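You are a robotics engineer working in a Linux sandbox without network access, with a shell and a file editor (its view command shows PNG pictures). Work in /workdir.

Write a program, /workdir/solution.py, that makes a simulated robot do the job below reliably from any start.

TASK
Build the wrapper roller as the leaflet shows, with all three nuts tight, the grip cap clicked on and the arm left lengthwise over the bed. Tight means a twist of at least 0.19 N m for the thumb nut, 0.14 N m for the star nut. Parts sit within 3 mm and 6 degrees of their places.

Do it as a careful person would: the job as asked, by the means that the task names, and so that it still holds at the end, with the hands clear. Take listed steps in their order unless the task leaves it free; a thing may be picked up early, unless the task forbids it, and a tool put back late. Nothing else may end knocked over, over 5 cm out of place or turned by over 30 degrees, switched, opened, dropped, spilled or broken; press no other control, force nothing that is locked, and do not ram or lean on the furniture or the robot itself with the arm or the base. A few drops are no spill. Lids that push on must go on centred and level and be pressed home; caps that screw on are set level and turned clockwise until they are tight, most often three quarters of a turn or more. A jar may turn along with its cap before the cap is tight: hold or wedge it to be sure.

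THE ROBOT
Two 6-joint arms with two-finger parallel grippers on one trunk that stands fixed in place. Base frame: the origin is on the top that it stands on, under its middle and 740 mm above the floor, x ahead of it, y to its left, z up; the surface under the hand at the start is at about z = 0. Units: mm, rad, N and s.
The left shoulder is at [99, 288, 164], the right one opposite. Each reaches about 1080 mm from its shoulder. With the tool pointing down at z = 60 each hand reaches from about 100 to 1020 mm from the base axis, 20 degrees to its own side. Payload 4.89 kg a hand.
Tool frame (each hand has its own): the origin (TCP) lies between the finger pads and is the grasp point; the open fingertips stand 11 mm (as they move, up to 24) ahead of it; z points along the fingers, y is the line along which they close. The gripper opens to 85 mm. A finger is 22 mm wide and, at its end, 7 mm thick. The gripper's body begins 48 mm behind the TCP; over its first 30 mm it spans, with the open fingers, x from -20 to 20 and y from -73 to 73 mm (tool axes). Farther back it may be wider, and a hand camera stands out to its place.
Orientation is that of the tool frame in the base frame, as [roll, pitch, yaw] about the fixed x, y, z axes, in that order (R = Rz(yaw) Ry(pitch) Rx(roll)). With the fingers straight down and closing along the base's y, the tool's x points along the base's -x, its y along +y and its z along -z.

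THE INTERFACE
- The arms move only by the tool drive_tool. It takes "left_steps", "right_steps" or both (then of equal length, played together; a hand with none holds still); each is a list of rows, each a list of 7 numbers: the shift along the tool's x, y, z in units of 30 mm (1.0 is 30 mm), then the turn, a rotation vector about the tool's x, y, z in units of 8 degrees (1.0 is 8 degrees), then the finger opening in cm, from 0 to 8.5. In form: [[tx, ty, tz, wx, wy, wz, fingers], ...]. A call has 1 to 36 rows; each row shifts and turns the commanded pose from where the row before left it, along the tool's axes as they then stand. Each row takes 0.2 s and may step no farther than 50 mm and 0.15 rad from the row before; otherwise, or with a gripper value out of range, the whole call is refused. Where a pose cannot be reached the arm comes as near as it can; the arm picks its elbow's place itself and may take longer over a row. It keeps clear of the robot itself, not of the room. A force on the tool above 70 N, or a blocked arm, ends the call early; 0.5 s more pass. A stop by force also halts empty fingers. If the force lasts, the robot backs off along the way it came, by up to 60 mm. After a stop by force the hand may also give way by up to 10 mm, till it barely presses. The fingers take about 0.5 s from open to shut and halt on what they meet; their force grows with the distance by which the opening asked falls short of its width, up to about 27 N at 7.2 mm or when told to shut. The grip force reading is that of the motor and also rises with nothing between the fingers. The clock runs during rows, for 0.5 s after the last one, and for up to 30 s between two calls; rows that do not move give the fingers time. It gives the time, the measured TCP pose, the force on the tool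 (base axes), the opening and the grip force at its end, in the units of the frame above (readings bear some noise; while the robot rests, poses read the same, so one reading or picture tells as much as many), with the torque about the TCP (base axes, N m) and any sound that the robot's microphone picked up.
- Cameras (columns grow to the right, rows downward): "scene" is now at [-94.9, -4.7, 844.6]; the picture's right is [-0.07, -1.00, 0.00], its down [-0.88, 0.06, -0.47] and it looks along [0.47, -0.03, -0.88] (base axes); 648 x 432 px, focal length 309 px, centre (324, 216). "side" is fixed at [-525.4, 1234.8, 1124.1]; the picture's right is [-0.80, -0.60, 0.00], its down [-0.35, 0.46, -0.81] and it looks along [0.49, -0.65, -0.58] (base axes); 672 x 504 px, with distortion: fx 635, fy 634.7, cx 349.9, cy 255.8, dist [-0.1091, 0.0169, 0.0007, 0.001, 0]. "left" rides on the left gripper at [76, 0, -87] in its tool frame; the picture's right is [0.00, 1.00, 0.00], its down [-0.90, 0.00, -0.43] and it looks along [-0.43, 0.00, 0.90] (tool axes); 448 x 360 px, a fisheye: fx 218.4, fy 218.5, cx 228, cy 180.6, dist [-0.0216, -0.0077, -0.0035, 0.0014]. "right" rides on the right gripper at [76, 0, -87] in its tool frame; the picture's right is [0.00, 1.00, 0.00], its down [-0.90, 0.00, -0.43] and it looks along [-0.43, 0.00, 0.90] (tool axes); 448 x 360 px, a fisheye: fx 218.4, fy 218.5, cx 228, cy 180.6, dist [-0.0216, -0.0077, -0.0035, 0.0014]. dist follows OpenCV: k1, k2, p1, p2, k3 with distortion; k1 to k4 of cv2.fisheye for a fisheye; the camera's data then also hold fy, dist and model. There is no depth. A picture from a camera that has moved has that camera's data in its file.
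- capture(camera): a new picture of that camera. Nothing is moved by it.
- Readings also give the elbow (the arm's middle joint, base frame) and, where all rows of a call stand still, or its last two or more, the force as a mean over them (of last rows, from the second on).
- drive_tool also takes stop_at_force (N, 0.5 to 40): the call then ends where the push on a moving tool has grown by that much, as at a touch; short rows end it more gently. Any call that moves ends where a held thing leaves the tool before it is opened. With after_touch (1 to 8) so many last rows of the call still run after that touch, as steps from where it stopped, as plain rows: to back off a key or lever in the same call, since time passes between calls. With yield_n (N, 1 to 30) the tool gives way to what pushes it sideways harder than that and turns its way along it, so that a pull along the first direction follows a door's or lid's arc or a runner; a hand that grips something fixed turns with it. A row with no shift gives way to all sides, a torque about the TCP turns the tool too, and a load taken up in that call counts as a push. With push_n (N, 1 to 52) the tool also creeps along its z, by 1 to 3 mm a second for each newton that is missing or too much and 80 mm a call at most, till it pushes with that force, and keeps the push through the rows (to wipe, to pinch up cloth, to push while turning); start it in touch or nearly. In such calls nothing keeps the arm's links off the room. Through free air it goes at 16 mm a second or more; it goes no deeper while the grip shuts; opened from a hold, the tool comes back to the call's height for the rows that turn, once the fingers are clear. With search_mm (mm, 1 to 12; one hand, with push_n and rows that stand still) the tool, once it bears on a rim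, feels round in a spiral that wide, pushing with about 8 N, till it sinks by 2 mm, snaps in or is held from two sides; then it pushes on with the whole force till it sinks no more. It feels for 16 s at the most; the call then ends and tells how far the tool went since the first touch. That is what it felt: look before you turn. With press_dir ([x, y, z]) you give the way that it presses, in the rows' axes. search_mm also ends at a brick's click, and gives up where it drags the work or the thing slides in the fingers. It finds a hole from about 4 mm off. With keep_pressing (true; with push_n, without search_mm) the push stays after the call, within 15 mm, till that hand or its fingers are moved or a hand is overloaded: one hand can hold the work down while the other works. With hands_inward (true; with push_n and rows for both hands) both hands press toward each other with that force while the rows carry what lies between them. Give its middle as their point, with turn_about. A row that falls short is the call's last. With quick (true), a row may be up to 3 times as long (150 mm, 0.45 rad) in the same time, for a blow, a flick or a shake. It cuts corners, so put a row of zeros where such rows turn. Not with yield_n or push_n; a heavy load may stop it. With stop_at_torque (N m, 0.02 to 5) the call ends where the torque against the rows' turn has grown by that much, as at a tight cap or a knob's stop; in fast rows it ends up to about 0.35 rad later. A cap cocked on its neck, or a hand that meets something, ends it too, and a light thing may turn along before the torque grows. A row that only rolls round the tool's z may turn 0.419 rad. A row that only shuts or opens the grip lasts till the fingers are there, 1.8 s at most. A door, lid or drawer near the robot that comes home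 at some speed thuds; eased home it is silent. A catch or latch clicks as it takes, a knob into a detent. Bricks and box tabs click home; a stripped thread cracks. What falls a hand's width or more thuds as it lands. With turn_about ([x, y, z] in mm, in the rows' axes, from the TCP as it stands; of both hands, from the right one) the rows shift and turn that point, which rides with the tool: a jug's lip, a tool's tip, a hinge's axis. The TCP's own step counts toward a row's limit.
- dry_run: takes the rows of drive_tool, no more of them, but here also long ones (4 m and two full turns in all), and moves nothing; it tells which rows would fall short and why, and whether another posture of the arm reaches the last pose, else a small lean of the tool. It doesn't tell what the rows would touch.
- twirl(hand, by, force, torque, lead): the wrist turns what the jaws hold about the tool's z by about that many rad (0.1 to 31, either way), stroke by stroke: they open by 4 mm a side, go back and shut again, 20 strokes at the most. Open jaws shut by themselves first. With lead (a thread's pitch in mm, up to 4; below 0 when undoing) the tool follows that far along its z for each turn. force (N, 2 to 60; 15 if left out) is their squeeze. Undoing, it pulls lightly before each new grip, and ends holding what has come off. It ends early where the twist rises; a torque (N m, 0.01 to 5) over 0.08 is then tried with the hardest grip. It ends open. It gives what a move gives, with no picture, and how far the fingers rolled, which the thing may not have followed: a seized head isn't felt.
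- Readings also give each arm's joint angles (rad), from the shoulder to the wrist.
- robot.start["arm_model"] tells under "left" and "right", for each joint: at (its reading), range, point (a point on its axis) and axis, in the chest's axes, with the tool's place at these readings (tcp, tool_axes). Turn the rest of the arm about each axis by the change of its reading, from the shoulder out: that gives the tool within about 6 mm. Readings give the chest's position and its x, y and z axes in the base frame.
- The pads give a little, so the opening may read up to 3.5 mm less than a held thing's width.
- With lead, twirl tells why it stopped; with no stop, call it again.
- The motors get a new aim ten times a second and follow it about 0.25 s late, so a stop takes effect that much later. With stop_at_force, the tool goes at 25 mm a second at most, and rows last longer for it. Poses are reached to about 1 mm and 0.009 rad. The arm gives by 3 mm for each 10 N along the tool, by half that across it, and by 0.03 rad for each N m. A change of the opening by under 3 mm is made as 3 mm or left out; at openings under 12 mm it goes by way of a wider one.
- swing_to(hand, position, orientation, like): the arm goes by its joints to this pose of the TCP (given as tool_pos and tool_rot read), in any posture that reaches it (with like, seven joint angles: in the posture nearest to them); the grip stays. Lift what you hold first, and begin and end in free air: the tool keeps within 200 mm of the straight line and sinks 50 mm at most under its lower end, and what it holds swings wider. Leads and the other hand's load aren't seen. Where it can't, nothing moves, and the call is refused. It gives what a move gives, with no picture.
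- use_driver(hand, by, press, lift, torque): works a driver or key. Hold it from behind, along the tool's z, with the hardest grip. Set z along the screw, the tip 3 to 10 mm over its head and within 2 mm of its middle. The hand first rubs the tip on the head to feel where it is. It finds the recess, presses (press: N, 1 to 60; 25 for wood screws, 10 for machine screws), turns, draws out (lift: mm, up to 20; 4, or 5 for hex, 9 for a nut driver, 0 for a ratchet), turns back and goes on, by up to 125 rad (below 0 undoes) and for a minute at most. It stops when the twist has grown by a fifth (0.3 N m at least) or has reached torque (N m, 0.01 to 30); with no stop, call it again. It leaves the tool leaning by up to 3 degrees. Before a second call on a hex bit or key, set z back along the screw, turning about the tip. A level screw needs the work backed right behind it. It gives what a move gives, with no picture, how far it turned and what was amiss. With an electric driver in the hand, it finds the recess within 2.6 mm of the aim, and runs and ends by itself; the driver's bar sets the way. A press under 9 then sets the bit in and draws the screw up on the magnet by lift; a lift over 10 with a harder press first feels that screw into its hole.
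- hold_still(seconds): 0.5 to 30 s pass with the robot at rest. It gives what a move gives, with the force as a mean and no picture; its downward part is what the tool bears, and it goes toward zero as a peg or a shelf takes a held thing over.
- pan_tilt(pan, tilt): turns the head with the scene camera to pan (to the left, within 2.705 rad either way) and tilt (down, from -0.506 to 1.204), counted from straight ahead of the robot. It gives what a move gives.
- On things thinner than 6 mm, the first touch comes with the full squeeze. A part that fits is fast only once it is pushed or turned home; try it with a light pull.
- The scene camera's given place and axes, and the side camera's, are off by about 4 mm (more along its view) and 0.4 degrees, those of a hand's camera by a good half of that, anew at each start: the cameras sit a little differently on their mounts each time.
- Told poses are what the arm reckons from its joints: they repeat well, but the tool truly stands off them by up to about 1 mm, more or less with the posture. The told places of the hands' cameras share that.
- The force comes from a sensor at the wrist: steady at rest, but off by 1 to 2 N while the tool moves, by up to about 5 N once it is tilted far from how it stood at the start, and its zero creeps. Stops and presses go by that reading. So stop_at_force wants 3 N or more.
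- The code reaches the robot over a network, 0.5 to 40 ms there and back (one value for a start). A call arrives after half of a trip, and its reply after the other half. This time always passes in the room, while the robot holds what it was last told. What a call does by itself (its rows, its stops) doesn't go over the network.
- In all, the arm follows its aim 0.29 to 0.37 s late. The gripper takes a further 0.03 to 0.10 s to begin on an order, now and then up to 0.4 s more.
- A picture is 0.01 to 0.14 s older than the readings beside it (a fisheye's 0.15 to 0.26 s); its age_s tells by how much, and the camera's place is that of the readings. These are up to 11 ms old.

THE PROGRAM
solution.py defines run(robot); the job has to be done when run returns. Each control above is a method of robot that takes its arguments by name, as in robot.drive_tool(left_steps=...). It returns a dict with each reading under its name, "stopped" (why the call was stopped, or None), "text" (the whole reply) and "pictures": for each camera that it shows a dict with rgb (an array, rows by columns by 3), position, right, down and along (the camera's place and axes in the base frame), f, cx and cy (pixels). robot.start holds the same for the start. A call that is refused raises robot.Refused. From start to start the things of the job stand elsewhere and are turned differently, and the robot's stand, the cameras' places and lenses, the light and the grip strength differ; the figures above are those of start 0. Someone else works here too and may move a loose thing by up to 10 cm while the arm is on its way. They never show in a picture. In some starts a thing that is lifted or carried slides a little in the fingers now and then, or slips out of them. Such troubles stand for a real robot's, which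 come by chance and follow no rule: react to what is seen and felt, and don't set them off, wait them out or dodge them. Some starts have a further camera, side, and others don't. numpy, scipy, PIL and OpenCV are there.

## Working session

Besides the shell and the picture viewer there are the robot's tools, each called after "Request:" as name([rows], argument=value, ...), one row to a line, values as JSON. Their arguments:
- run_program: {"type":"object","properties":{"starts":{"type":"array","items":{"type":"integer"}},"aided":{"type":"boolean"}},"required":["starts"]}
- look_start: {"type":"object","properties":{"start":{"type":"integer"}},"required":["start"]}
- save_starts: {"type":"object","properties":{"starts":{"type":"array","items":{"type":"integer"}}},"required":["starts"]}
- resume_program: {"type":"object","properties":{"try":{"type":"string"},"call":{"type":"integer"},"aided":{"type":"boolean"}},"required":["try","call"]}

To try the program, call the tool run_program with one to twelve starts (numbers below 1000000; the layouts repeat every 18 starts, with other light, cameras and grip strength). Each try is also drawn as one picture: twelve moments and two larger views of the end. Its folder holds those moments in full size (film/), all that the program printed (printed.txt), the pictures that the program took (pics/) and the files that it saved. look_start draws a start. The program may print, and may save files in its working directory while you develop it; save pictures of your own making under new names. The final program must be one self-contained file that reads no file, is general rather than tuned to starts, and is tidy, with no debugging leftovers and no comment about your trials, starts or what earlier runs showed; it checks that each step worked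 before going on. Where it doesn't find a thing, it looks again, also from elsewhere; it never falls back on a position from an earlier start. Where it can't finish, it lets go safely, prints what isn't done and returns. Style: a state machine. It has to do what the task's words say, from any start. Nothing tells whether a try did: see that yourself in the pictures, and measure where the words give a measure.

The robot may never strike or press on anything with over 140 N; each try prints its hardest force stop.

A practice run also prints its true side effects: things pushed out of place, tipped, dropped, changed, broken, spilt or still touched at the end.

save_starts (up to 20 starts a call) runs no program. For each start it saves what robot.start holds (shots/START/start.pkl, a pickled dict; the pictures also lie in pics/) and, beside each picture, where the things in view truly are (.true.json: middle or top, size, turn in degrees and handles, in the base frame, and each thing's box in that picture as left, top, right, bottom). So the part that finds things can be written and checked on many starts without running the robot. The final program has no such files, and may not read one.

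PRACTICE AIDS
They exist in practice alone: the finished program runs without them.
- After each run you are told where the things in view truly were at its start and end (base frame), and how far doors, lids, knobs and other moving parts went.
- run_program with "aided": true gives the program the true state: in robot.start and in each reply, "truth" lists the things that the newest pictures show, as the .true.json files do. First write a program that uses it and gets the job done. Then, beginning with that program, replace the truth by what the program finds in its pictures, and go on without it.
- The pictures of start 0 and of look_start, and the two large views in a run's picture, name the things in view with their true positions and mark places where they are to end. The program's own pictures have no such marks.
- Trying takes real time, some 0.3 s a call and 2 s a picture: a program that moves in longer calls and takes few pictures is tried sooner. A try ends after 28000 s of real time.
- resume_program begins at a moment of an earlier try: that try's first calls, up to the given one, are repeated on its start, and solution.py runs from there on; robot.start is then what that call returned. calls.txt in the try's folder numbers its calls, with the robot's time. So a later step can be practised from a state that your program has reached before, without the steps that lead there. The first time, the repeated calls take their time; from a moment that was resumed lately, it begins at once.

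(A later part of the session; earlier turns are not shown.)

```bash
cd /workdir && ls && wc -l src/* && cat src/a_head.py src/b_shapes.py
```

```text
arm_dims.pkl
crop.py
det.py
dev
dims.py
dims2.py
dryplan.py
ev1.pkl
ev1.py
ev2.py
fits.py
lay.py
leaf.py
lib.py
mk.py
mont.py
neigh.py
off.py
offs.py
ortho.py
pack.py
pics
pics.py
runs
sheet.py
shots
solution.py
src
src_bak_025
src_bak_029
src_bak_031
start0
sub.py
summ.py
t1.py
t2.py
t3.py
up.py
v
   84 src/a_head.py
  266 src/b_shapes.py
  523 src/c_vision.py
  306 src/d_motion.py
  287 src/e_plan.py
  543 src/f_job.py
 2009 total
"""Builds the wrapper roller with a two-armed robot.

The program is a state machine (class Assembly). It surveys the table with the hand cameras,
calibrates them on the swing arm, and then takes each part through FIND, PICK, CARRY, INSERT,
FASTEN and VERIFY, in the order of the leaflet. Things are located by laying the edges of
measured models on the pictures. Units: mm, rad, N. A pose is a 4 x 4 matrix in the base frame.
"""
import copy
import enum
import functools
import itertools
import math
from dataclasses import dataclass, field

import cv2
import numpy as np
from scipy.ndimage import gaussian_filter1d
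from scipy.spatial.distance import cdist
from scipy.spatial.transform import Rotation

DEG = math.pi / 180
SIDES = ("left", "right")


class Setback(Exception):
    """Something did not go as planned."""


# ---------------------------------------------------------------------------------------------
# Poses
# ---------------------------------------------------------------------------------------------

def shift(x=0.0, y=0.0, z=0.0):
    pose = np.eye(4)
    pose[:3, 3] = x, y, z
    return pose


def turn(x=0.0, y=0.0, z=0.0):
    pose = np.eye(4)
    pose[:3, :3] = cv2.Rodrigues(np.array([x, y, z], float))[0]
    return pose


def place(x, y, z=0.0, yaw=0.0):
    return shift(x, y, z) @ turn(z=yaw)


def inverse(pose):
    back = np.eye(4)
    back[:3, :3] = pose[:3, :3].T
    back[:3, 3] = -pose[:3, 3] @ pose[:3, :3]
    return back


def apply(pose, points):
    return np.asarray(points, float) @ pose[:3, :3].T + pose[:3, 3]


def raised(pose, height):
    return shift(z=height) @ pose


def rotation_of(pose):
    return Rotation.from_matrix(pose[:3, :3]).as_rotvec()


def yaw_of(pose):
    return math.atan2(pose[1, 0], pose[0, 0])


def tilt_of(pose):
    return math.acos(np.clip(pose[2, 2], -1, 1))


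def wrap(angle):
    return (angle + math.pi) % (2 * math.pi) - math.pi


def apart(a, b):
    """Distance between two poses, seen from above."""
    return float(np.hypot(*(a[:2, 3] - b[:2, 3])))


# ---------------------------------------------------------------------------------------------
# Shapes
# ---------------------------------------------------------------------------------------------

def spread(low, high, step):
    count = max(2, int((high - low) / step))
    return low + (high - low) * (np.arange(count) + 0.5) / count


class Box:
    """A box along the axes of its frame."""

    def __init__(self, xs, ys, zs):
        self.low, self.high = np.sort(np.array([xs, ys, zs], float), axis=1).T

    def edges(self, eye, step):
        for a in range(3):
            b, c = (a + 1) % 3, (a + 2) % 3
            along = spread(self.low[a], self.high[a], step)
            for side_b, side_c in itertools.product((self.low, self.high), repeat=2):
                points = np.empty((len(along), 3))
                points[:, a], points[:, b], points[:, c] = along, side_b[b], side_c[c]
                yield points, np.tile(np.eye(3)[a], (len(along), 1))

    def hides(self, points, eye):
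        way = eye - points + 1e-9
        a, b = (self.low + 0.02 - points) / way, (self.high - 0.02 - points) / way
        enter, leave = np.minimum(a, b).max(1), np.maximum(a, b).min(1)
        return (enter < leave) & (leave > 0) & (enter < 1)

    def distance(self, points):
        out = np.maximum(self.low - points, points - self.high)
        return np.linalg.norm(np.maximum(out, 0), axis=1) + np.minimum(out.max(1), 0)


class Cylinder:
    """A cylinder along the z axis of its frame, with or without a bore."""

    def __init__(self, radius, zs, at=(0, 0), bore=0.0):
        self.radius, (self.low, self.high), self.bore = radius, zs, bore
        self.at = np.array(at, float)

    def ring(self, radius, z, step):
        a = np.linspace(0, 2 * math.pi, max(16, int(2 * math.pi * radius / step)), endpoint=False)
        points = np.c_[self.at + radius * np.c_[np.cos(a), np.sin(a)], np.full(len(a), z)]
        return points, np.c_[-np.sin(a), np.cos(a), 0 * a]

    def mouth(self, eye, step):
        return self.ring(self.bore, self.high if eye[2] > self.low else self.low, step)

    def edges(self, eye, step):
        yield self.ring(self.radius, self.low, step)
        yield self.ring(self.radius, self.high, step)
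        if self.bore:
            yield self.mouth(eye, step)
        to_eye = eye[:2] - self.at
        heading = math.atan2(to_eye[1], to_eye[0])
        half = math.acos(min(1.0, self.radius / (np.hypot(*to_eye) + 1e-9)))
        z = spread(self.low, self.high, step)
        for a in (heading - half, heading + half):
            foot = self.at + self.radius * np.array([math.cos(a), math.sin(a)])
            yield np.c_[np.tile(foot, (len(z), 1)), z], np.tile([0.0, 0.0, 1.0], (len(z), 1))

    def hides(self, points, eye):
        way, out = eye - points + 1e-9, points[:, :2] - self.at
        a, b = (way[:, :2] ** 2).sum(1), (out * way[:, :2]).sum(1)
        room = b * b - a * ((out ** 2).sum(1) - (self.radius - 0.02) ** 2)
        root = np.sqrt(np.maximum(room, 0))
        low, high = [(z - points[:, 2]) / way[:, 2] for z in (self.low + 0.02, self.high - 0.02)]
        enter = np.maximum((-b - root) / a, np.minimum(low, high))
        leave = np.minimum((-b + root) / a, np.maximum(low, high))
        return (room > 0) & (enter < leave) & (leave > 0) & (enter < 1)

    def distance(self, points):
        out = np.c_[np.linalg.norm(points[:, :2] - self.at, axis=1) - self.radius,
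                    np.maximum(self.low - points[:, 2], points[:, 2] - self.high)]
        return np.linalg.norm(np.maximum(out, 0), axis=1) + np.minimum(out.max(1), 0)


class Hole(Cylinder):
    """A hole through another solid: only its mouth shows."""

    def __init__(self, radius, zs, at=(0, 0)):
        super().__init__(0.0, zs, at, bore=radius)

    def edges(self, eye, step):
        yield self.mouth(eye, step)

    def hides(self, points, eye):
        return np.zeros(len(points), bool)


class Star(Cylinder):
    """A cylinder with six lobes, one of them on the x axis."""

    def __init__(self, radius, zs, lobe, bore):
        super().__init__(radius - lobe, zs, bore=bore)
        self.lobe = lobe

    def edges(self, eye, step):
        a = np.linspace(0, 2 * math.pi, max(36, int(7 * self.radius / step)), endpoint=False)
        rim = (self.radius + self.lobe * (1 + np.cos(6 * a))) * np.exp(1j * a)
        way = np.roll(rim, -1) - np.roll(rim, 1)
        way /= abs(way)
        z = self.high if eye[2] > self.low else self.low
        yield np.c_[rim.real, rim.imag, np.full(len(a), z)], np.c_[way.real, way.imag, 0 * a]
        yield self.mouth(eye, step)

    def distance(self, points):
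        return super().distance(points) - self.lobe


class Balls:
    """Balls, as rows of x, y, z and radius; only to keep clear of."""

    def __init__(self, balls):
        self.balls = balls

    def distance(self, points):
        return (cdist(points, self.balls[:, :3]) - self.balls[:, 3]).min(1)


class Shape:
    """A rigid group of solids, kept as pairs of a frame and the solids that lie in it."""

    def __init__(self, *solids, groups=()):
        self.groups = ([(np.eye(4), solids)] if solids else []) + list(groups)

    def __add__(self, other):
        return Shape(groups=self.groups + other.groups)

    def at(self, pose):
        return Shape(groups=[(pose @ frame, solids) for frame, solids in self.groups])

    def hides(self, points, eye):
        hidden = np.zeros(len(points), bool)
        for frame, solids in self.groups:
            back = inverse(frame)
            local, local_eye = apply(back, points), apply(back, eye)
            for solid in solids:
                hidden |= solid.hides(local, local_eye)
        return hidden

    def distance(self, points):
        nearest = np.full(len(points), np.inf)
        for frame, solids in self.groups:
            local = apply(inverse(frame), points)
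            for solid in solids:
                nearest = np.minimum(nearest, solid.distance(local))
        return nearest

    def edges(self, eye, step):
        """Points on all edges, their directions, and the number of the edge of each."""
        points, ways = [], []
        for frame, solids in self.groups:
            local_eye = apply(inverse(frame), eye)
            for solid in solids:
                for on, way in solid.edges(local_eye, step):
                    points.append(apply(frame, on))
                    ways.append(way @ frame[:3, :3].T)
        numbers = np.repeat(np.arange(len(points)), [len(on) for on in points])
        return np.vstack(points), np.vstack(ways), numbers

    def points(self, step=8.0):
        """Points all over the outside, as seen from above and from below."""
        return np.vstack([self.edges(np.array(eye), step)[0] for eye in ([1e3, 0, 1e3], [0, 1e3, -1e3])])


# ---------------------------------------------------------------------------------------------
# The parts. An upright part has its origin in the middle of its foot. The swing arm has its
# origin under the hub, x toward the handle post and y toward the rear bar. The bed has its
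# origin on the table under the pivot stud, and x along its length.
# ---------------------------------------------------------------------------------------------

BED_TOP, BED_LENGTH, BED_WIDTH = 10.0, 380.0, 150.0
PIVOT_INSET, PIVOT_SHOULDER, PIVOT_TOP = 35.0, 48.3, 61.0
FORKS, FORK_TOP, POCKET_FLOOR = (52.1, 238.1), 29.5, 3.0
PIN_Y, STUD_TOP = 22.0, 48.7
MIDDLE, BAR_Y, BAR_TOP, WIPER_PIN_TOP = 145.1, 31.0, 13.0, 26.4
POST, BOSS_TOP, HANDLE_FOOT, POST_SHOULDER, POST_TOP = 290.1, 12.5, 14.0, 97.4, 107.0
HUB_TOP = 21.5


def swing_arm():
    solids = [Cylinder(14.8, (0, HUB_TOP), bore=6.6),
              Box((12, FORKS[0] - 9), (-9, 9), (0, 6)),
              Box((FORKS[1] + 9, POST - 13), (-9, 9), (0, 6)),
              Box((FORKS[0] + 7.4, FORKS[1] - 7.4), (BAR_Y - 6.7, BAR_Y + 6.9), (0, BAR_TOP)),
              Cylinder(16.9, (0, BOSS_TOP), (POST, 0)),
              Cylinder(6, (BOSS_TOP - 2, POST_SHOULDER), (POST, 0)),
              Cylinder(3, (POST_SHOULDER - 2, POST_TOP), (POST, 0))]
    for x, side in itertools.product(FORKS, (-1, 1)):
        solids += [Box((x - 7, x + 7), (11.7 * side, 31.7 * side), (0, FORK_TOP)),
                   Box((x + 7.3 * side, x + 10.3 * side), (-16, 16), (0, 6)),
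                   Cylinder(2.6, (FORK_TOP - 2, STUD_TOP if side > 0 else 37.5), (x, PIN_Y * side))]
    solids += [Cylinder(2.9, (BAR_TOP - 2, WIPER_PIN_TOP), (MIDDLE + x, BAR_Y)) for x in (-40, 40)]
    return Shape(*solids)


UP, SIDE, EDGE, OVER = (0, 0, 1), (1, 0, 0), (0, 1, 0), (0, 0, -1)    # directions in a part
ASKEW = (0.66, 0, 0.75)            # of a nut that lies on the rims of its hub and its wheel


@dataclass(eq=False)
class Kind:
    """A kind of part: what it looks like and how it may lie."""
    name: str
    shape: Shape
    colour: str
    fold: int                      # it looks alike this many times in a turn about z; 0 if round
    flips: bool = False            # whether it looks alike upside down
    ups: tuple = (UP,)             # which of its directions may point up after a fall
    stand: Box = None              # what it lies on at first
    hull: np.ndarray = field(init=False)

    def __post_init__(self):
        self.hull = self.shape.points()

    def middle(self):
        return (self.hull.min(0) + self.hull.max(0)) / 2

    def rest(self, up=UP):
        """Its pose on the table when one of its directions points up."""
        axis = np.cross(up, UP) if any(up[:2]) else np.array(EDGE)
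        pose = turn(*math.acos(up[2]) * axis / np.linalg.norm(axis))
        return raised(pose, -apply(pose, self.hull)[:, 2].min())

    def first_rest(self):
        return shift(z=-self.stand.low[2]) if self.stand else self.rest()

    def spun(self, *turns):
        """A turn about its middle."""
        return shift(*self.middle()) @ turn(*turns) @ shift(*-self.middle())

    def likenesses(self):
        """The turns about its z axis after which it looks alike."""
        return [turn(z=yaw * DEG) for yaw in np.arange(0, 360, 360 / (self.fold or 24))]


PLATE = Shape(Box((-PIVOT_INSET, BED_LENGTH - PIVOT_INSET), (-BED_WIDTH / 2, BED_WIDTH / 2),
                  (0, BED_TOP)))
PIVOT = Shape(Cylinder(5.9, (BED_TOP - 2, PIVOT_SHOULDER)), Cylinder(3.8, (46, PIVOT_TOP)))
LEAFLET = Shape(Box((0, 2), (-210, 210), (0, 303))).at(turn(y=30 * DEG))
SURROUNDINGS = Shape(              # of the leaflet: its prop, the wall, and the work places on both sides
    Box((30, 215), (-215, 215), (0, 50)), Box((215, 400), (-1500, 1500), (0, 900)),
    Box((-340, 300), (540, 1500), (0, 60)), Box((-30, 300), (730, 1500), (0, 290)),
    Box((-540, 300), (-1500, -600), (0, 40)), Box((-480, 300), (-1500, -690), (0, 130)))
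KINDS = {kind.name: kind for kind in (
    Kind("swing arm", swing_arm(), "red", 1, stand=Box((40, 247), (-41, 41), (-12, 0))),
    Kind("collar", Shape(Cylinder(15.7, (0, 8), bore=6.5)), "yellow", 0, True, (UP, SIDE)),
    Kind("star nut", Shape(Star(14.7, (5, 17), 1.2, 4.1), Cylinder(8.6, (0, 6), bore=4.1)),
         "dark", 6, False, (UP, SIDE, OVER, ASKEW)),
    Kind("bearing block", Shape(Box((-7, 7), (-11, -6.5), (0, 26.5)), Box((-7, 7), (6.5, 11), (0, 26.5)),
                                Box((-7, 7), (-6.5, 6.5), (0, 4.6))), "green", 2, False, (UP, SIDE, EDGE, OVER)),
    Kind("wiper", Shape(Box((-64.8, 64.8), (-7, 7), (0, 26)), *[Hole(3.6, (0, 26), (x, 0)) for x in (-40, 40)]),
         "blue", 2, True, (UP, EDGE)),
    Kind("drum", Shape(Cylinder(19.2, (-79.6, 79.6)), Cylinder(4.5, (-99, 99))).at(turn(y=90 * DEG)),
         "grey", 2, stand=Box((-61, 61), (-25, 25), (-27.3, -11))),
    Kind("cover", Shape(Box((-7.7, 7.7), (-32, 32), (0, 10)), *[Hole(3.4, (0, 10), (0, y)) for y in (-PIN_Y, PIN_Y)]),
         "dark", 2, True, (UP, SIDE)),
    Kind("thumb nut", Shape(Cylinder(12.8, (6, 15), bore=3.1), Cylinder(6, (0, 7), bore=3.1)),
         "grey", 0, False, (UP, SIDE, OVER, ASKEW)),
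    Kind("grip", Shape(Cylinder(15.8, (0, 75), bore=6.5)), "brown", 0, True, (UP, SIDE)),
    Kind("cap", Shape(Cylinder(11.9, (0, 11.6)), Hole(4.3, (0, 0))), "red", 0, False, (UP, SIDE, OVER)),
)}
ARM = KINDS["swing arm"]
```

```bash
cd /workdir && cat src/c_vision.py
```

```text
# ---------------------------------------------------------------------------------------------
# Pictures
# ---------------------------------------------------------------------------------------------

MOUNT = np.array([[0, -0.9026, -0.4305, 76], [1, 0, 0, 0], [0, -0.4305, 0.9026, -87], [0, 0, 0, 1]])
FULL_OPENING = 85.0
GLARE = 0.4                        # pixels by which a burnt-out patch grows over its true edge


def fingertip(opening):
    """How far the fingertips stand ahead of the TCP."""
    return float(np.interp(opening, [0, 14, 24, 32, 40, 50, 60, 70, 85],
                           [24.4, 24.3, 23.9, 23.4, 22.4, 20.9, 18.7, 16.1, 11.0]))


def gripper_outline(opening):
    """What the gripper may hide from its own camera, in the tool frame."""
    tip, gap = fingertip(opening), opening / 2
    solids = [Box((-38, 38), (-38, 38), (-140, -60)), Box((-20, 20), (-45, 45), (-70, -48))]
    for side in (-1, 1):
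        solids += [Box((-12.5, 12.5), (side * (gap - 1), side * (gap + 10)), (tip - 40, tip + 1.5)),
                   Box((-21, 21), (side * (gap - 1), side * (gap + 33)), (-70, tip - 34))]
    return Shape(*solids)


class View:
    """A picture of a hand's fisheye camera. `error` is how the camera sits off MOUNT."""

    def __init__(self, picture, tool, opening, error):
        self.picture, self.tool = picture, tool
        self.rgb = picture["rgb"].astype(np.float32)
        self.gripper = gripper_outline(opening).at(tool)
        self.hidden = Shape()
        self.focal = np.array([picture["f"], picture["fy"]])
        self.centre = np.array([picture["cx"], picture["cy"]])
        self.correct(error)

    def correct(self, error):
        self.pose = self.tool @ MOUNT @ error
        self.eye = self.pose[:3, 3]
        self.cache = {}

    def behind(self, shape):
        """The same view, in which a shape hides what lies behind it."""
        view = copy.copy(self)
        view.hidden = self.hidden + shape
        return view

    def project(self, points):
        local = (points - self.eye) @ self.pose[:3, :3]
        off = np.hypot(local[..., 0], local[..., 1]) + 1e-9
        angle = np.arctan2(off, local[..., 2])
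        angle = angle * np.polyval(np.r_[self.picture["dist"][::-1], 1], angle * angle)
        return self.centre + self.focal * local[..., :2] * (angle / off)[..., None]

    def slopes(self, points):
        """How pixels move as points move: n x 2 x 3."""
        here = self.project(points)
        return np.stack([(self.project(points + 0.1 * way) - here) / 0.1 for way in np.eye(3)], -1)

    def shows(self, points):
        pixels = self.project(points)
        inside = np.linalg.norm(pixels - self.centre, axis=1) < 212
        inside &= (pixels[:, 1] > 4) & (pixels[:, 1] < 330)
        return inside & ~(self.gripper + self.hidden).hides(points, self.eye)

    def sample(self, pixels, image=None, blend=cv2.INTER_LINEAR):
        pixels = pixels.astype(np.float32)
        return cv2.remap(self.rgb if image is None else image, pixels[..., 0], pixels[..., 1], blend)

    def edge_field(self):
        if "edges" not in self.cache:
            self.cache["edges"] = cv2.GaussianBlur(edge_field(self.rgb), (0, 0), 0.7)
        return self.cache["edges"]

    def busy(self, ignored):
        """Two layers: how thickly edges lie around each pixel, and whether the pixel counts at all."""
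        edges = cv2.GaussianBlur(np.linalg.norm(self.edge_field(), axis=2), (0, 0), 2.5)
        counts = np.zeros(edges.shape, np.float32)
        cv2.circle(counts, self.centre.astype(int), 212, 1, -1)
        for frame, solids in (self.gripper + ignored).groups:
            for solid in solids:
                corners = self.project(Shape(solid).at(frame).points(20))
                cv2.fillConvexPoly(counts, cv2.convexHull(corners.astype(np.int32)), 0)
        counts = cv2.erode(counts, np.ones((7, 7)))
        return np.dstack([np.clip((edges - 0.05) / 0.15, 0, 1) * counts, counts])

    def over_table(self, points):
        """The log of the colours at some points over the table's colour."""
        return np.log(self.sample(self.project(points)[None])[0] + 10) - table_plan(self)[3]

    def plan(self, grid):
        """The picture laid on a grid of points, and which of them it shows."""
        shown = self.shows(grid[::3, ::3].reshape(-1, 3)).reshape(grid[::3, ::3].shape[:2])
        shown = cv2.erode(shown.astype(np.uint8), np.ones((3, 3), np.uint8))
        shown = cv2.resize(shown, grid.shape[1::-1], interpolation=cv2.INTER_NEAREST)
        return self.sample(self.project(grid)), shown > 0


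def edge_field(rgb):
    """Edge normals as doubled angles; the length tends to 1 on a clear edge."""
    smooth = cv2.GaussianBlur(rgb, (0, 0), 0.7)
    gx = cv2.Sobel(smooth, cv2.CV_32F, 1, 0, scale=1 / 8)
    gy = cv2.Sobel(smooth, cv2.CV_32F, 0, 1, scale=1 / 8)
    xx, xy, yy = (gx * gx).sum(2), (gx * gy).sum(2), (gy * gy).sum(2)
    return np.dstack([xx - yy, 2 * xy]) / (xx + yy + 60)[..., None]


def level_grid(xs, ys, z):
    return np.stack(np.meshgrid(xs, ys, [z], indexing="ij"), -1)[:, :, 0].astype(float)


# ---------------------------------------------------------------------------------------------
# Laying a shape on pictures
# ---------------------------------------------------------------------------------------------

@dataclass
class Fit:
    pose: np.ndarray
    quality: float                 # the share of the outline that lies on an edge of the pictures
    seen: float = 0.0              # the share of the outline that the best picture shows
    length: float = 0.0            # how much outline the pictures show in all


def outline(view, shape, pose, region=None, density=1.0):
    """The edges of a shape that a view shows: points, directions, edge numbers, share shown."""
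    placed = shape.at(pose)
    middle = pose[:3, 3] if region is None else region[0]
    step = 1.8 * np.linalg.norm(view.eye - middle) / view.focal[0] / density
    points, ways, numbers = placed.edges(view.eye, step)
    keep = np.ones(len(points), bool)
    if region is not None:
        keep = np.linalg.norm(points[:, :2] - middle[:2], axis=1) < region[1]
    keep[keep] = ~placed.hides(points[keep], view.eye)
    facing = max(1, keep.sum())
    keep[keep] = view.shows(points[keep])
    return points[keep], ways[keep], numbers[keep], keep.sum() / facing


def across(slopes, ways):
    """Normals of edges in the picture, and how far each edge is from being seen end on."""
    along = np.einsum("nij,nj->ni", slopes, ways)
    length = np.linalg.norm(along, axis=1) + 1e-9
    broad = np.clip(2.5 * length / np.linalg.norm(slopes, axis=(1, 2)), 0, 1)
    return np.c_[along[:, 1], -along[:, 0]] / length[:, None], broad


def nearest_edges(view, pixels, normals, numbers, reach):
    """For each point, how far along its normal the picture's edge lies, and its contrast."""
    offsets = np.arange(-reach - 1, reach + 1.01, 0.25)
    strips = view.sample(pixels[:, None] + offsets[:, None] * normals[:, None], blend=cv2.INTER_CUBIC)
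    slope = 4 * gaussian_filter1d(strips, 2.0, axis=1, order=1)
    joined = (numbers[1:] == numbers[:-1])[:, None, None]
    slope = (2 * slope + np.r_[np.where(joined, slope[1:], slope[:-1]), slope[-1:]]
             + np.r_[slope[:1], np.where(joined, slope[:-1], slope[1:])]) / 4
    size = np.linalg.norm(slope, axis=2)
    peaks = np.zeros(size.shape, bool)
    peaks[:, 4:-4] = (size[:, 4:-4] >= size[:, 3:-5]) & (size[:, 4:-4] > size[:, 5:-3])
    best = np.clip((size * peaks * np.exp(-0.5 * (offsets / reach) ** 2)).argmax(1), 1, len(offsets) - 2)
    rows = np.arange(len(best))
    before, top, after = (size[rows, best + k] for k in (-1, 0, 1))
    between = np.clip(0.5 * (before - after) / (before - 2 * top + after - 1e-6), -1, 1)
    burnt = [np.clip((strips[rows, np.clip(best + k, 0, len(offsets) - 1)] - 240) / 12, 0, 1).mean(1) for k in (-7, 7)]
    return offsets[best] + 0.25 * between + GLARE * (burnt[1] - burnt[0]), top * peaks[rows, best]


def rough_fit(views, shape, guess, span, yaws=(0.0,), region=None, about=None):
    """The best of a grid of level shifts within `span` and of turns about the vertical."""
    about = guess[:3, 3] if about is None else about
    pixel = min(np.linalg.norm(view.eye - (region or [about])[0]) / view.focal[0] for view in views)
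    steps = np.linspace(-span, span, 2 * min(int(span / pixel) + 1, 16) + 1)
    moves = np.stack(np.meshgrid(steps, steps), -1).reshape(-1, 2)
    best = (-np.inf, guess)
    for yaw in yaws:
        pose = shift(*about) @ turn(z=yaw) @ shift(*-about) @ guess
        total, count = np.zeros(len(moves)), 8.0
        for view in views:
            points, ways, _, _ = outline(view, shape, pose, region, density=0.6)
            if len(points) < 5:
                continue
            slopes = view.slopes(points)
            normals, broad = across(slopes, ways)
            doubled = np.c_[normals[:, 0] ** 2 - normals[:, 1] ** 2, 2 * normals[:, 0] * normals[:, 1]]
            pixels = view.project(points) + np.einsum("nij,mj->mni", slopes[:, :, :2], moves)
            total += np.einsum("mnk,nk->m", view.sample(pixels, view.edge_field()), doubled * broad[:, None])
            count += broad.sum()
        if total.max() / count > best[0]:
            best = (total.max() / count, shift(*moves[total.argmax()]) @ pose)
    return best[1], best[0]


def twist_columns(gradient, points, frame):
    """How residuals change as the points shift along and turn about the axes of a frame."""
    local = gradient @ frame[:3, :3]
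    return np.c_[local, np.cross(apply(inverse(frame), points), local)]


def twist(six):
    return shift(*six[:3]) @ turn(*six[3:])


def fine_fit(views, shape, guess, doubt, frame=None, region=None, mount=None, reaches=(3, 2, 1.5, 1.2)):
    """Refines a pose by least squares. `doubt` bounds the three shifts and three turns, along the
    axes of `frame`. With `mount`, the error of the views' camera, that is refined and given too."""
    frame = guess if frame is None else frame
    doubt = np.r_[doubt, [3, 3, 3, 0.01, 0.01, 0.01] if mount is not None else []]
    prior = 1 / np.maximum(doubt, 1e-6) ** 2
    moved, pose = np.zeros(len(doubt)), guess
    for reach in reaches:
        rows, misses, weights, contrasts, seen = [], [], [], [], 0.0
        for view in views:
            points, ways, numbers, share = outline(view, shape, pose, region)
            if len(points) < 5:
                continue
            seen = max(seen, share)
            slopes = view.slopes(points)
            normals, broad = across(slopes, ways)
            miss, contrast = nearest_edges(view, view.project(points), normals, numbers, reach)
            gradient = np.einsum("ni,nij->nj", normals, slopes)
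            columns = [twist_columns(gradient, points, frame @ shift(*moved[:3]))]
            if mount is not None:
                columns.append(-twist_columns(gradient, points, view.pose))
            rows.append(np.hstack(columns))
            misses.append(miss)
            contrasts.append(contrast)
            weights.append(broad)
        if not rows:
            return Fit(guess, 0.0) if mount is None else (Fit(guess, 0.0), mount)
        rows, misses, contrasts, broad = map(np.concatenate, (rows, misses, contrasts, weights))
        change = np.zeros(len(doubt))
        for _ in range(10):
            rest = misses - rows @ change
            weight = broad * np.clip((contrasts - 4) / 16, 0, 1) / (1 + (rest / (0.1 + 0.2 * reach)) ** 2)
            change = np.linalg.solve(rows.T @ (rows * weight[:, None]) + np.diag(prior),
                                     rows.T @ (weight * misses) - prior * moved)
        moved += change
        pose = frame @ twist(moved[:6]) @ inverse(frame) @ guess
        if mount is not None:
            for view in views:
                view.correct(mount @ twist(moved[6:]))
    on_edge = np.clip((contrasts - 3) / 6, 0, 1) * np.exp(-0.5 * (rest / 0.6) ** 2)
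    fit = Fit(pose, float((on_edge * broad).sum() / (broad.sum() + 4)), float(seen), broad.sum())
    return fit if mount is None else (fit, mount @ twist(moved[6:]))


# ---------------------------------------------------------------------------------------------
# Finding things
# ---------------------------------------------------------------------------------------------

PLAN_STEP = 1.5


def colour_masks(ratio):
    """Sorts pixels by their colour; `ratio` is the log of a pixel over the table's colour."""
    light = ratio.mean(-1)
    warm, gold = ratio[..., 0] - ratio[..., 1], ratio[..., 1] - ratio[..., 2]
    plain = np.hypot(warm, gold) < 0.16
    return {"red": (warm > 0.33) & (gold < 0.35 * warm),
            "brown": (warm > 0.15) & (gold > 0.08) & (gold > 0.3 * warm) & (gold < 1.7 * warm),
            "yellow": (gold > 0.1) & (warm > -0.1) & (gold > 1.3 * warm),
            "green": (warm < -0.2) & (gold > 0.05),
            "blue": (warm < -0.15) & (gold < -0.2),
            "dark": (light < -0.2) & plain,
            "bright": (light > 0.17) & plain,
            "grey": np.hypot(warm, gold) < 0.22,
            "table": (light > -0.45) & (light < 0.3) & plain}


def table_plan(view):
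    """The table as the view shows it: a grid of points, which of them show, and their colour
    over that of the bare table around them."""
    if "plan" not in view.cache:
        span = min(0.95 * view.eye[2] + 40, 400)
        ahead = view.eye[:2] + 0.5 * view.eye[2] * view.pose[:2, 2]
        steps = np.arange(-span, span, PLAN_STEP)
        grid = level_grid(ahead[0] + steps, ahead[1] + steps, 10.0)
        image, shown = view.plan(grid)
        logs = np.log(cv2.GaussianBlur(image, (0, 0), 0.7) + 10)
        table = table_colour(logs[shown][::7])
        ratio = logs - table
        bare = shown & (np.ptp(ratio, axis=2) < 0.08) & (abs(ratio.mean(2)) < 0.4)
        light = np.clip(np.where(bare, ratio.mean(2), 0) * 200 + 128, 0, 255).astype(np.uint8)
        around = cv2.resize(cv2.medianBlur(light[::3, ::3].copy(), 19), light.shape[::-1])
        view.cache["plan"] = grid, shown, ratio - ((around - 128.0) / 200)[..., None], table
    return view.cache["plan"]


def table_colour(logs):
    """The most common of the dull, rather dark colours."""
    dull = logs[(np.ptp(logs, axis=1) < 0.3) & (logs.mean(1) < math.log(205))]
    if len(dull) < 20:
        return np.median(logs, 0)
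    counts, bins = np.histogram(dull.mean(1), 40, (3, 5.6))
    light = bins[gaussian_filter1d(counts.astype(float), 1.5).argmax()]
    return np.median(dull[abs(dull.mean(1) - light) < 0.25], 0)


def blobs(view, colour):
    """Patches of a colour on the table: middle, heading, length and width of each."""
    if colour not in view.cache:
        grid, shown, ratio, _ = table_plan(view)
        masks, found = colour_masks(ratio), []
        darks = [masks["dark"] & (ratio.mean(-1) < level) for level in (-0.2, -0.33, -0.46)]
        greys = [*darks[:2], masks["bright"], masks["dark"] | masks["bright"]]
        for mask in {"dark": darks, "grey": greys}.get(colour, [masks[colour]]):
            mask = cv2.morphologyEx((mask & shown).astype(np.uint8), cv2.MORPH_CLOSE, np.ones((3, 3), np.uint8))
            for contour in cv2.findContours(mask, cv2.RETR_EXTERNAL, cv2.CHAIN_APPROX_SIMPLE)[0]:
                if cv2.contourArea(contour) * PLAN_STEP ** 2 < 90:
                    continue
                corners = grid[contour[:, 0, 1], contour[:, 0, 0], :2].astype(np.float32)
                middle, (length, width), angle = cv2.minAreaRect(corners)
                if width > length:
                    length, width, angle = width, length, angle + 90
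                if all(np.hypot(*(middle - other[0][:2])) + abs(length - other[2]) > 4 for other in found):
                    found.append((np.r_[middle, 10.0], angle * DEG, length, width))
        view.cache[colour] = found
    return view.cache[colour]


def guesses(view, kind, rest):
    """Poses, with turns to try, at which patches in a view could be a part that lies in `rest`."""
    hull = apply(rest, kind.hull)
    size, middle = np.ptp(hull, axis=0), apply(rest, kind.middle())
    longest, shortest = max(size[:2]), min(size[:2])
    level = min(middle[2], 40.0)
    for point, heading, length, width in blobs(view, kind.colour):
        slant = np.hypot(*(point - view.eye)[:2]) / view.eye[2]
        smear = size[2] * slant * 1.3 + 14
        if not (0.6 * longest < length < 1.25 * longest + smear and 0.3 * shortest < width < 1.25 * shortest + smear):
            continue
        point = view.eye + (point - view.eye) * (view.eye[2] - level) / (view.eye[2] - point[2])
        if kind.fold == 0 and abs(rest[2, 2]) > 0.9:
            headings, yaws = [0.0], [0.0]
        elif longest > 50:
            heading -= 90 * DEG * (size[1] > size[0])
            headings = [heading] if kind.fold == 2 else [heading, heading + math.pi]
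            yaws = np.arange(-3, 4) * 4 / longest
        else:
            fold = kind.fold if abs(rest[2, 2]) > 0.9 else 1
            headings, yaws = [0.0], np.arange(0, 360 / fold, 10) * DEG
        for yaw in headings:
            yield place(*point[:2], yaw=yaw) @ shift(-middle[0], -middle[1]) @ rest, yaws, 7 + longest / 10


def colour_share(view, kind, pose):
    """How much of what the view shows of a part at this pose has the part's colour. Glare counts half."""
    low, high = kind.hull.min(0), kind.hull.max(0)
    inner = low + (high - low) * np.random.default_rng(0).random((600, 3))
    inner = apply(pose, inner[kind.shape.distance(inner) < -1.2])
    inner = inner[view.shows(inner)]
    if not len(inner):
        return 0.0
    glare = view.sample(view.project(inner)[None])[0].min(1) > 220
    return float(np.maximum(colour_masks(view.over_table(inner))[kind.colour], 0.5 * glare).mean())


def bare_share(view, kind, pose):
    """How much of the ground right around a part at this pose looks like the bare table."""
    hull = apply(pose, kind.hull)
    out = (hull - hull.mean(0)) * [1, 1, 0]
    around = hull * [1, 1, 0] + 14 * out / (np.linalg.norm(out, axis=1, keepdims=True) + 1e-6)
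    around = around[view.shows(around) & ~kind.shape.at(pose).hides(around, view.eye)]
    return float(colour_masks(view.over_table(around))["table"].mean()) if len(around) else 0.0


@dataclass(eq=False)
class Part:
    kind: Kind
    pose: np.ndarray
    score: float = 1.0             # how sure it is that this is such a part

    def middle(self):
        return apply(self.pose, self.kind.middle())

    def shape(self):
        return self.kind.shape.at(self.pose)

    def near(self, other):
        """Whether the two take up the same room."""
        return min(self.shape().distance(other.middle()[None])[0], other.shape().distance(self.middle()[None])[0],
                   np.linalg.norm(self.middle() - other.middle()) - 12) < 8


def refit(view, part, span, yaws=(0.0,), shown=0.35):
    """Finds a part that rests on its support within `span` of where it is thought to be. It counts
    for less if the view has less than `shown` of its outline."""
    pose, score = rough_fit([view], part.kind.shape, part.pose, span, yaws, about=part.middle())
    if score < 0.2:
        return Part(part.kind, pose, 0.0)
    fit = fine_fit([view], part.kind.shape, pose, [3, 3, 0.02, 0, 0, 0.1], shift(*apply(pose, part.kind.middle())))
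    colour = colour_share(view, part.kind, fit.pose)
    return Part(part.kind, fit.pose, fit.quality * (0.4 + 0.6 * colour) * min(1.0, fit.seen / shown))


def sightings(view, kind, rests, wanted):
    """What one view shows that could be parts of a kind; there may be several for one thing."""
    found = []
    for rest in rests:
        for guess, yaws, span in guesses(view, kind, rest):
            if wanted(Part(kind, guess)):
                found.append(refit(view, Part(kind, guess), span, yaws, 0.7))
                found[-1].score *= 0.65 + 0.35 * min(1.0, 1.5 * bare_share(view, kind, found[-1].pose))
    return [part for part in found if part.score > 0.22]


def distinct(parts):
    """The best of each group of parts that take up the same room, the best first."""
    kept = []
    for part in sorted(parts, key=lambda part: -part.score):
        if not any(part.near(other) for other in kept):
            kept.append(part)
    return kept


def find_parts(views, kind, rests, wanted):
    """What could be parts of a kind, the best first. It counts for a part if two views show it."""
    seen = [part for view in views for part in distinct(sightings(view, kind, rests, wanted))]
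    found = []
    for part in distinct(seen):
        scores = sorted(other.score for other in seen if np.linalg.norm(other.middle() - part.middle()) < 10)
        second = scores[-2] if len(scores) > 1 else 0.3
        found.append(Part(kind, part.pose, 0.7 * part.score + 0.3 * second))
    return sorted(found, key=lambda part: -part.score)


def pinpoint(views, parts):
    """Refines sightings of one part in all views at once, free to tilt. Returns the one that
    fits best, a long outline counting for more than a short one, or None."""
    best = (0.0, None)
    for part in parts:
        kind = part.kind
        pose, _ = rough_fit(views, kind.shape, part.pose, 4, about=part.middle())
        fit = fine_fit(views, kind.shape, pose, [3, 3, 2, 0.1, 0.1, 0.1], shift(*apply(pose, kind.middle())))
        score = fit.quality * (0.4 + 0.6 * max(colour_share(view, kind, fit.pose) for view in views))
        if score > 0.38 and score * fit.length ** 0.25 > best[0]:
            best = (score * fit.length ** 0.25, Part(kind, fit.pose))
    return best[1]


def find_plate(views):
    """The middle and heading of the bed's plate: the rectangle that all views agree on."""
    step = 2.5
    grid = level_grid(np.arange(0, 800, step), np.arange(-700, 700, step), BED_TOP)
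    total, count = np.zeros(grid.shape[:2] + (2,), np.float32), np.full(grid.shape[:2], 0.7, np.float32)
    for view in views:
        image, shown = view.plan(grid)
        shown &= np.linalg.norm(grid[..., :2] - view.eye[:2], axis=2) < 1.1 * view.eye[2]
        total += edge_field(image) * shown[..., None]
        count += shown
    edges = cv2.GaussianBlur(total / count[..., None], (0, 0), 1.0)
    rim = Box((-BED_LENGTH / 2, BED_LENGTH / 2), (-BED_WIDTH / 2, BED_WIDTH / 2), (0, 0))
    points, ways, _ = Shape(rim).edges(np.zeros(3), step)
    points, ways = points[ways[:, 2] == 0], ways[ways[:, 2] == 0]
    weights = np.where(ways[:, 0] == 0, 2.0, 1.0)
    half, best = int(BED_LENGTH / step * 0.56), (-np.inf, None)
    for yaw in np.arange(0, 180, 1.5) * DEG:
        cells = tuple((np.round(apply(turn(z=yaw), points)[:, :2] / step).astype(int) + half).T)
        doubled = 2 * (np.arctan2(ways[:, 1], ways[:, 0]) + yaw)
        score = 0
        for layer, value in enumerate((np.cos(doubled), -np.sin(doubled))):
            kernel = np.zeros((2 * half + 1,) * 2, np.float32)
            np.add.at(kernel, cells, value * weights / weights.sum())
            score = score + cv2.filter2D(edges[..., layer], -1, kernel, borderType=cv2.BORDER_CONSTANT)
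        if score.max() > best[0]:
            best = (score.max(), place(*grid[np.unravel_index(score.argmax(), score.shape)][:2], yaw=yaw))
    return best[1], best[0]


def find_bed(views, before):
    """The bed's pose. Unless it is known from before, the end that has the pivot stud is told by trying both."""
    plate, score = find_plate(views)
    ends = []
    for yaw in (0, math.pi):
        pose = plate @ turn(z=yaw) @ shift(PIVOT_INSET - BED_LENGTH / 2)
        pose = fine_fit(views, PLATE, pose, [4, 4, 0.1, 0, 0, 0.03], reaches=(4, 3, 2)).pose
        near = sorted(views, key=lambda view: apart(view.pose, pose))[:6]
        stud = np.mean(sorted(rough_fit([view], PIVOT, pose, 5)[1] for view in near)[-3:])
        ends.append((stud if before is None else pose[:3, 0] @ before[:3, 0], pose))
    (other, _), (stud, pose) = sorted(ends, key=lambda end: end[0])
    if score < 0.35 or stud < other + 0.1:
        raise Setback("the bed was not found")
    return pose


def find_leaflet(views, bed):
    """Where the leaflet stands: the pose at which its sheet is busy with print, and its surroundings are not."""
    upright = LEAFLET.groups[0][0]
    sheet = apply(upright, [(0, y, z) for y in np.linspace(-203, 203, 11) for z in (6, 40, 80, 130)])
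    around = apply(upright, [(0, y, z) for y in (-230, 230) for z in (10, 40, 70, 100)])
    around = np.vstack([around, [(-20, y, 0) for y in np.linspace(-190, 190, 9)]])
    signs = np.r_[np.full(len(sheet), 1 / len(sheet)), np.full(len(around), -0.5 / len(around))]
    places = level_grid(np.arange(300, 800, 10), np.arange(-500, 500, 10), 0).reshape(-1, 1, 3)
    layers = [view.busy(PLATE.at(bed)) for view in views]
    best = (0.4, None)
    for yaw in np.arange(-12, 13, 4) * DEG:
        points = places + apply(turn(z=yaw), np.vstack([sheet, around]))
        busy, counts = sum(view.sample(view.project(points), layer) for view, layer in zip(views, layers)).T
        scores = signs @ (busy / (counts + 0.3))
        if scores.max() > best[0]:
            best = (scores.max(), place(*places[scores.argmax(), 0], yaw=yaw))
    if best[1] is None:
        raise Setback("the leaflet was not found")
    near = sorted(views, key=lambda view: apart(view.pose, best[1]))[:6]
    return rough_fit(near, LEAFLET, shift(15) @ best[1], 32, np.arange(-7, 8) * DEG)[0]


def find_mount(views, arm, fork):
    """How a camera sits off its told place, and the swing arm's pose, from views of a fork from all round."""
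    for view in views:
        view.correct(np.eye(4))
    seen = [refit(view, arm, 12, np.arange(-3, 4) * DEG).pose for view in views]
    rows = np.vstack([np.c_[np.eye(2), -view.pose[:2, :3]] for view in views] + [np.eye(5)[2:] / 4])
    places = np.r_[np.concatenate([apply(pose, (fork, 0, 0))[:2] for pose in seen]), 0, 0, 0]
    solved = np.linalg.lstsq(rows, places, rcond=None)[0]
    mount = shift(*solved[2:])
    pose = place(*solved[:2], arm.pose[2, 3], yaw_of(sum(seen))) @ shift(-fork)
    for view in views:
        view.correct(mount)
    fit, mount = fine_fit(views, ARM.shape, pose, [3, 3, 1, 0.01, 0.01, 0.03], mount=mount,
                          region=(apply(pose, (fork, 0, 0)), 120.0), reaches=(4, 3, 2, 1.5, 1.2, 1.2))
    if fit.quality < 0.45:
        raise Setback("the swing arm did not show well enough to calibrate a camera")
    return mount, fit.pose
```

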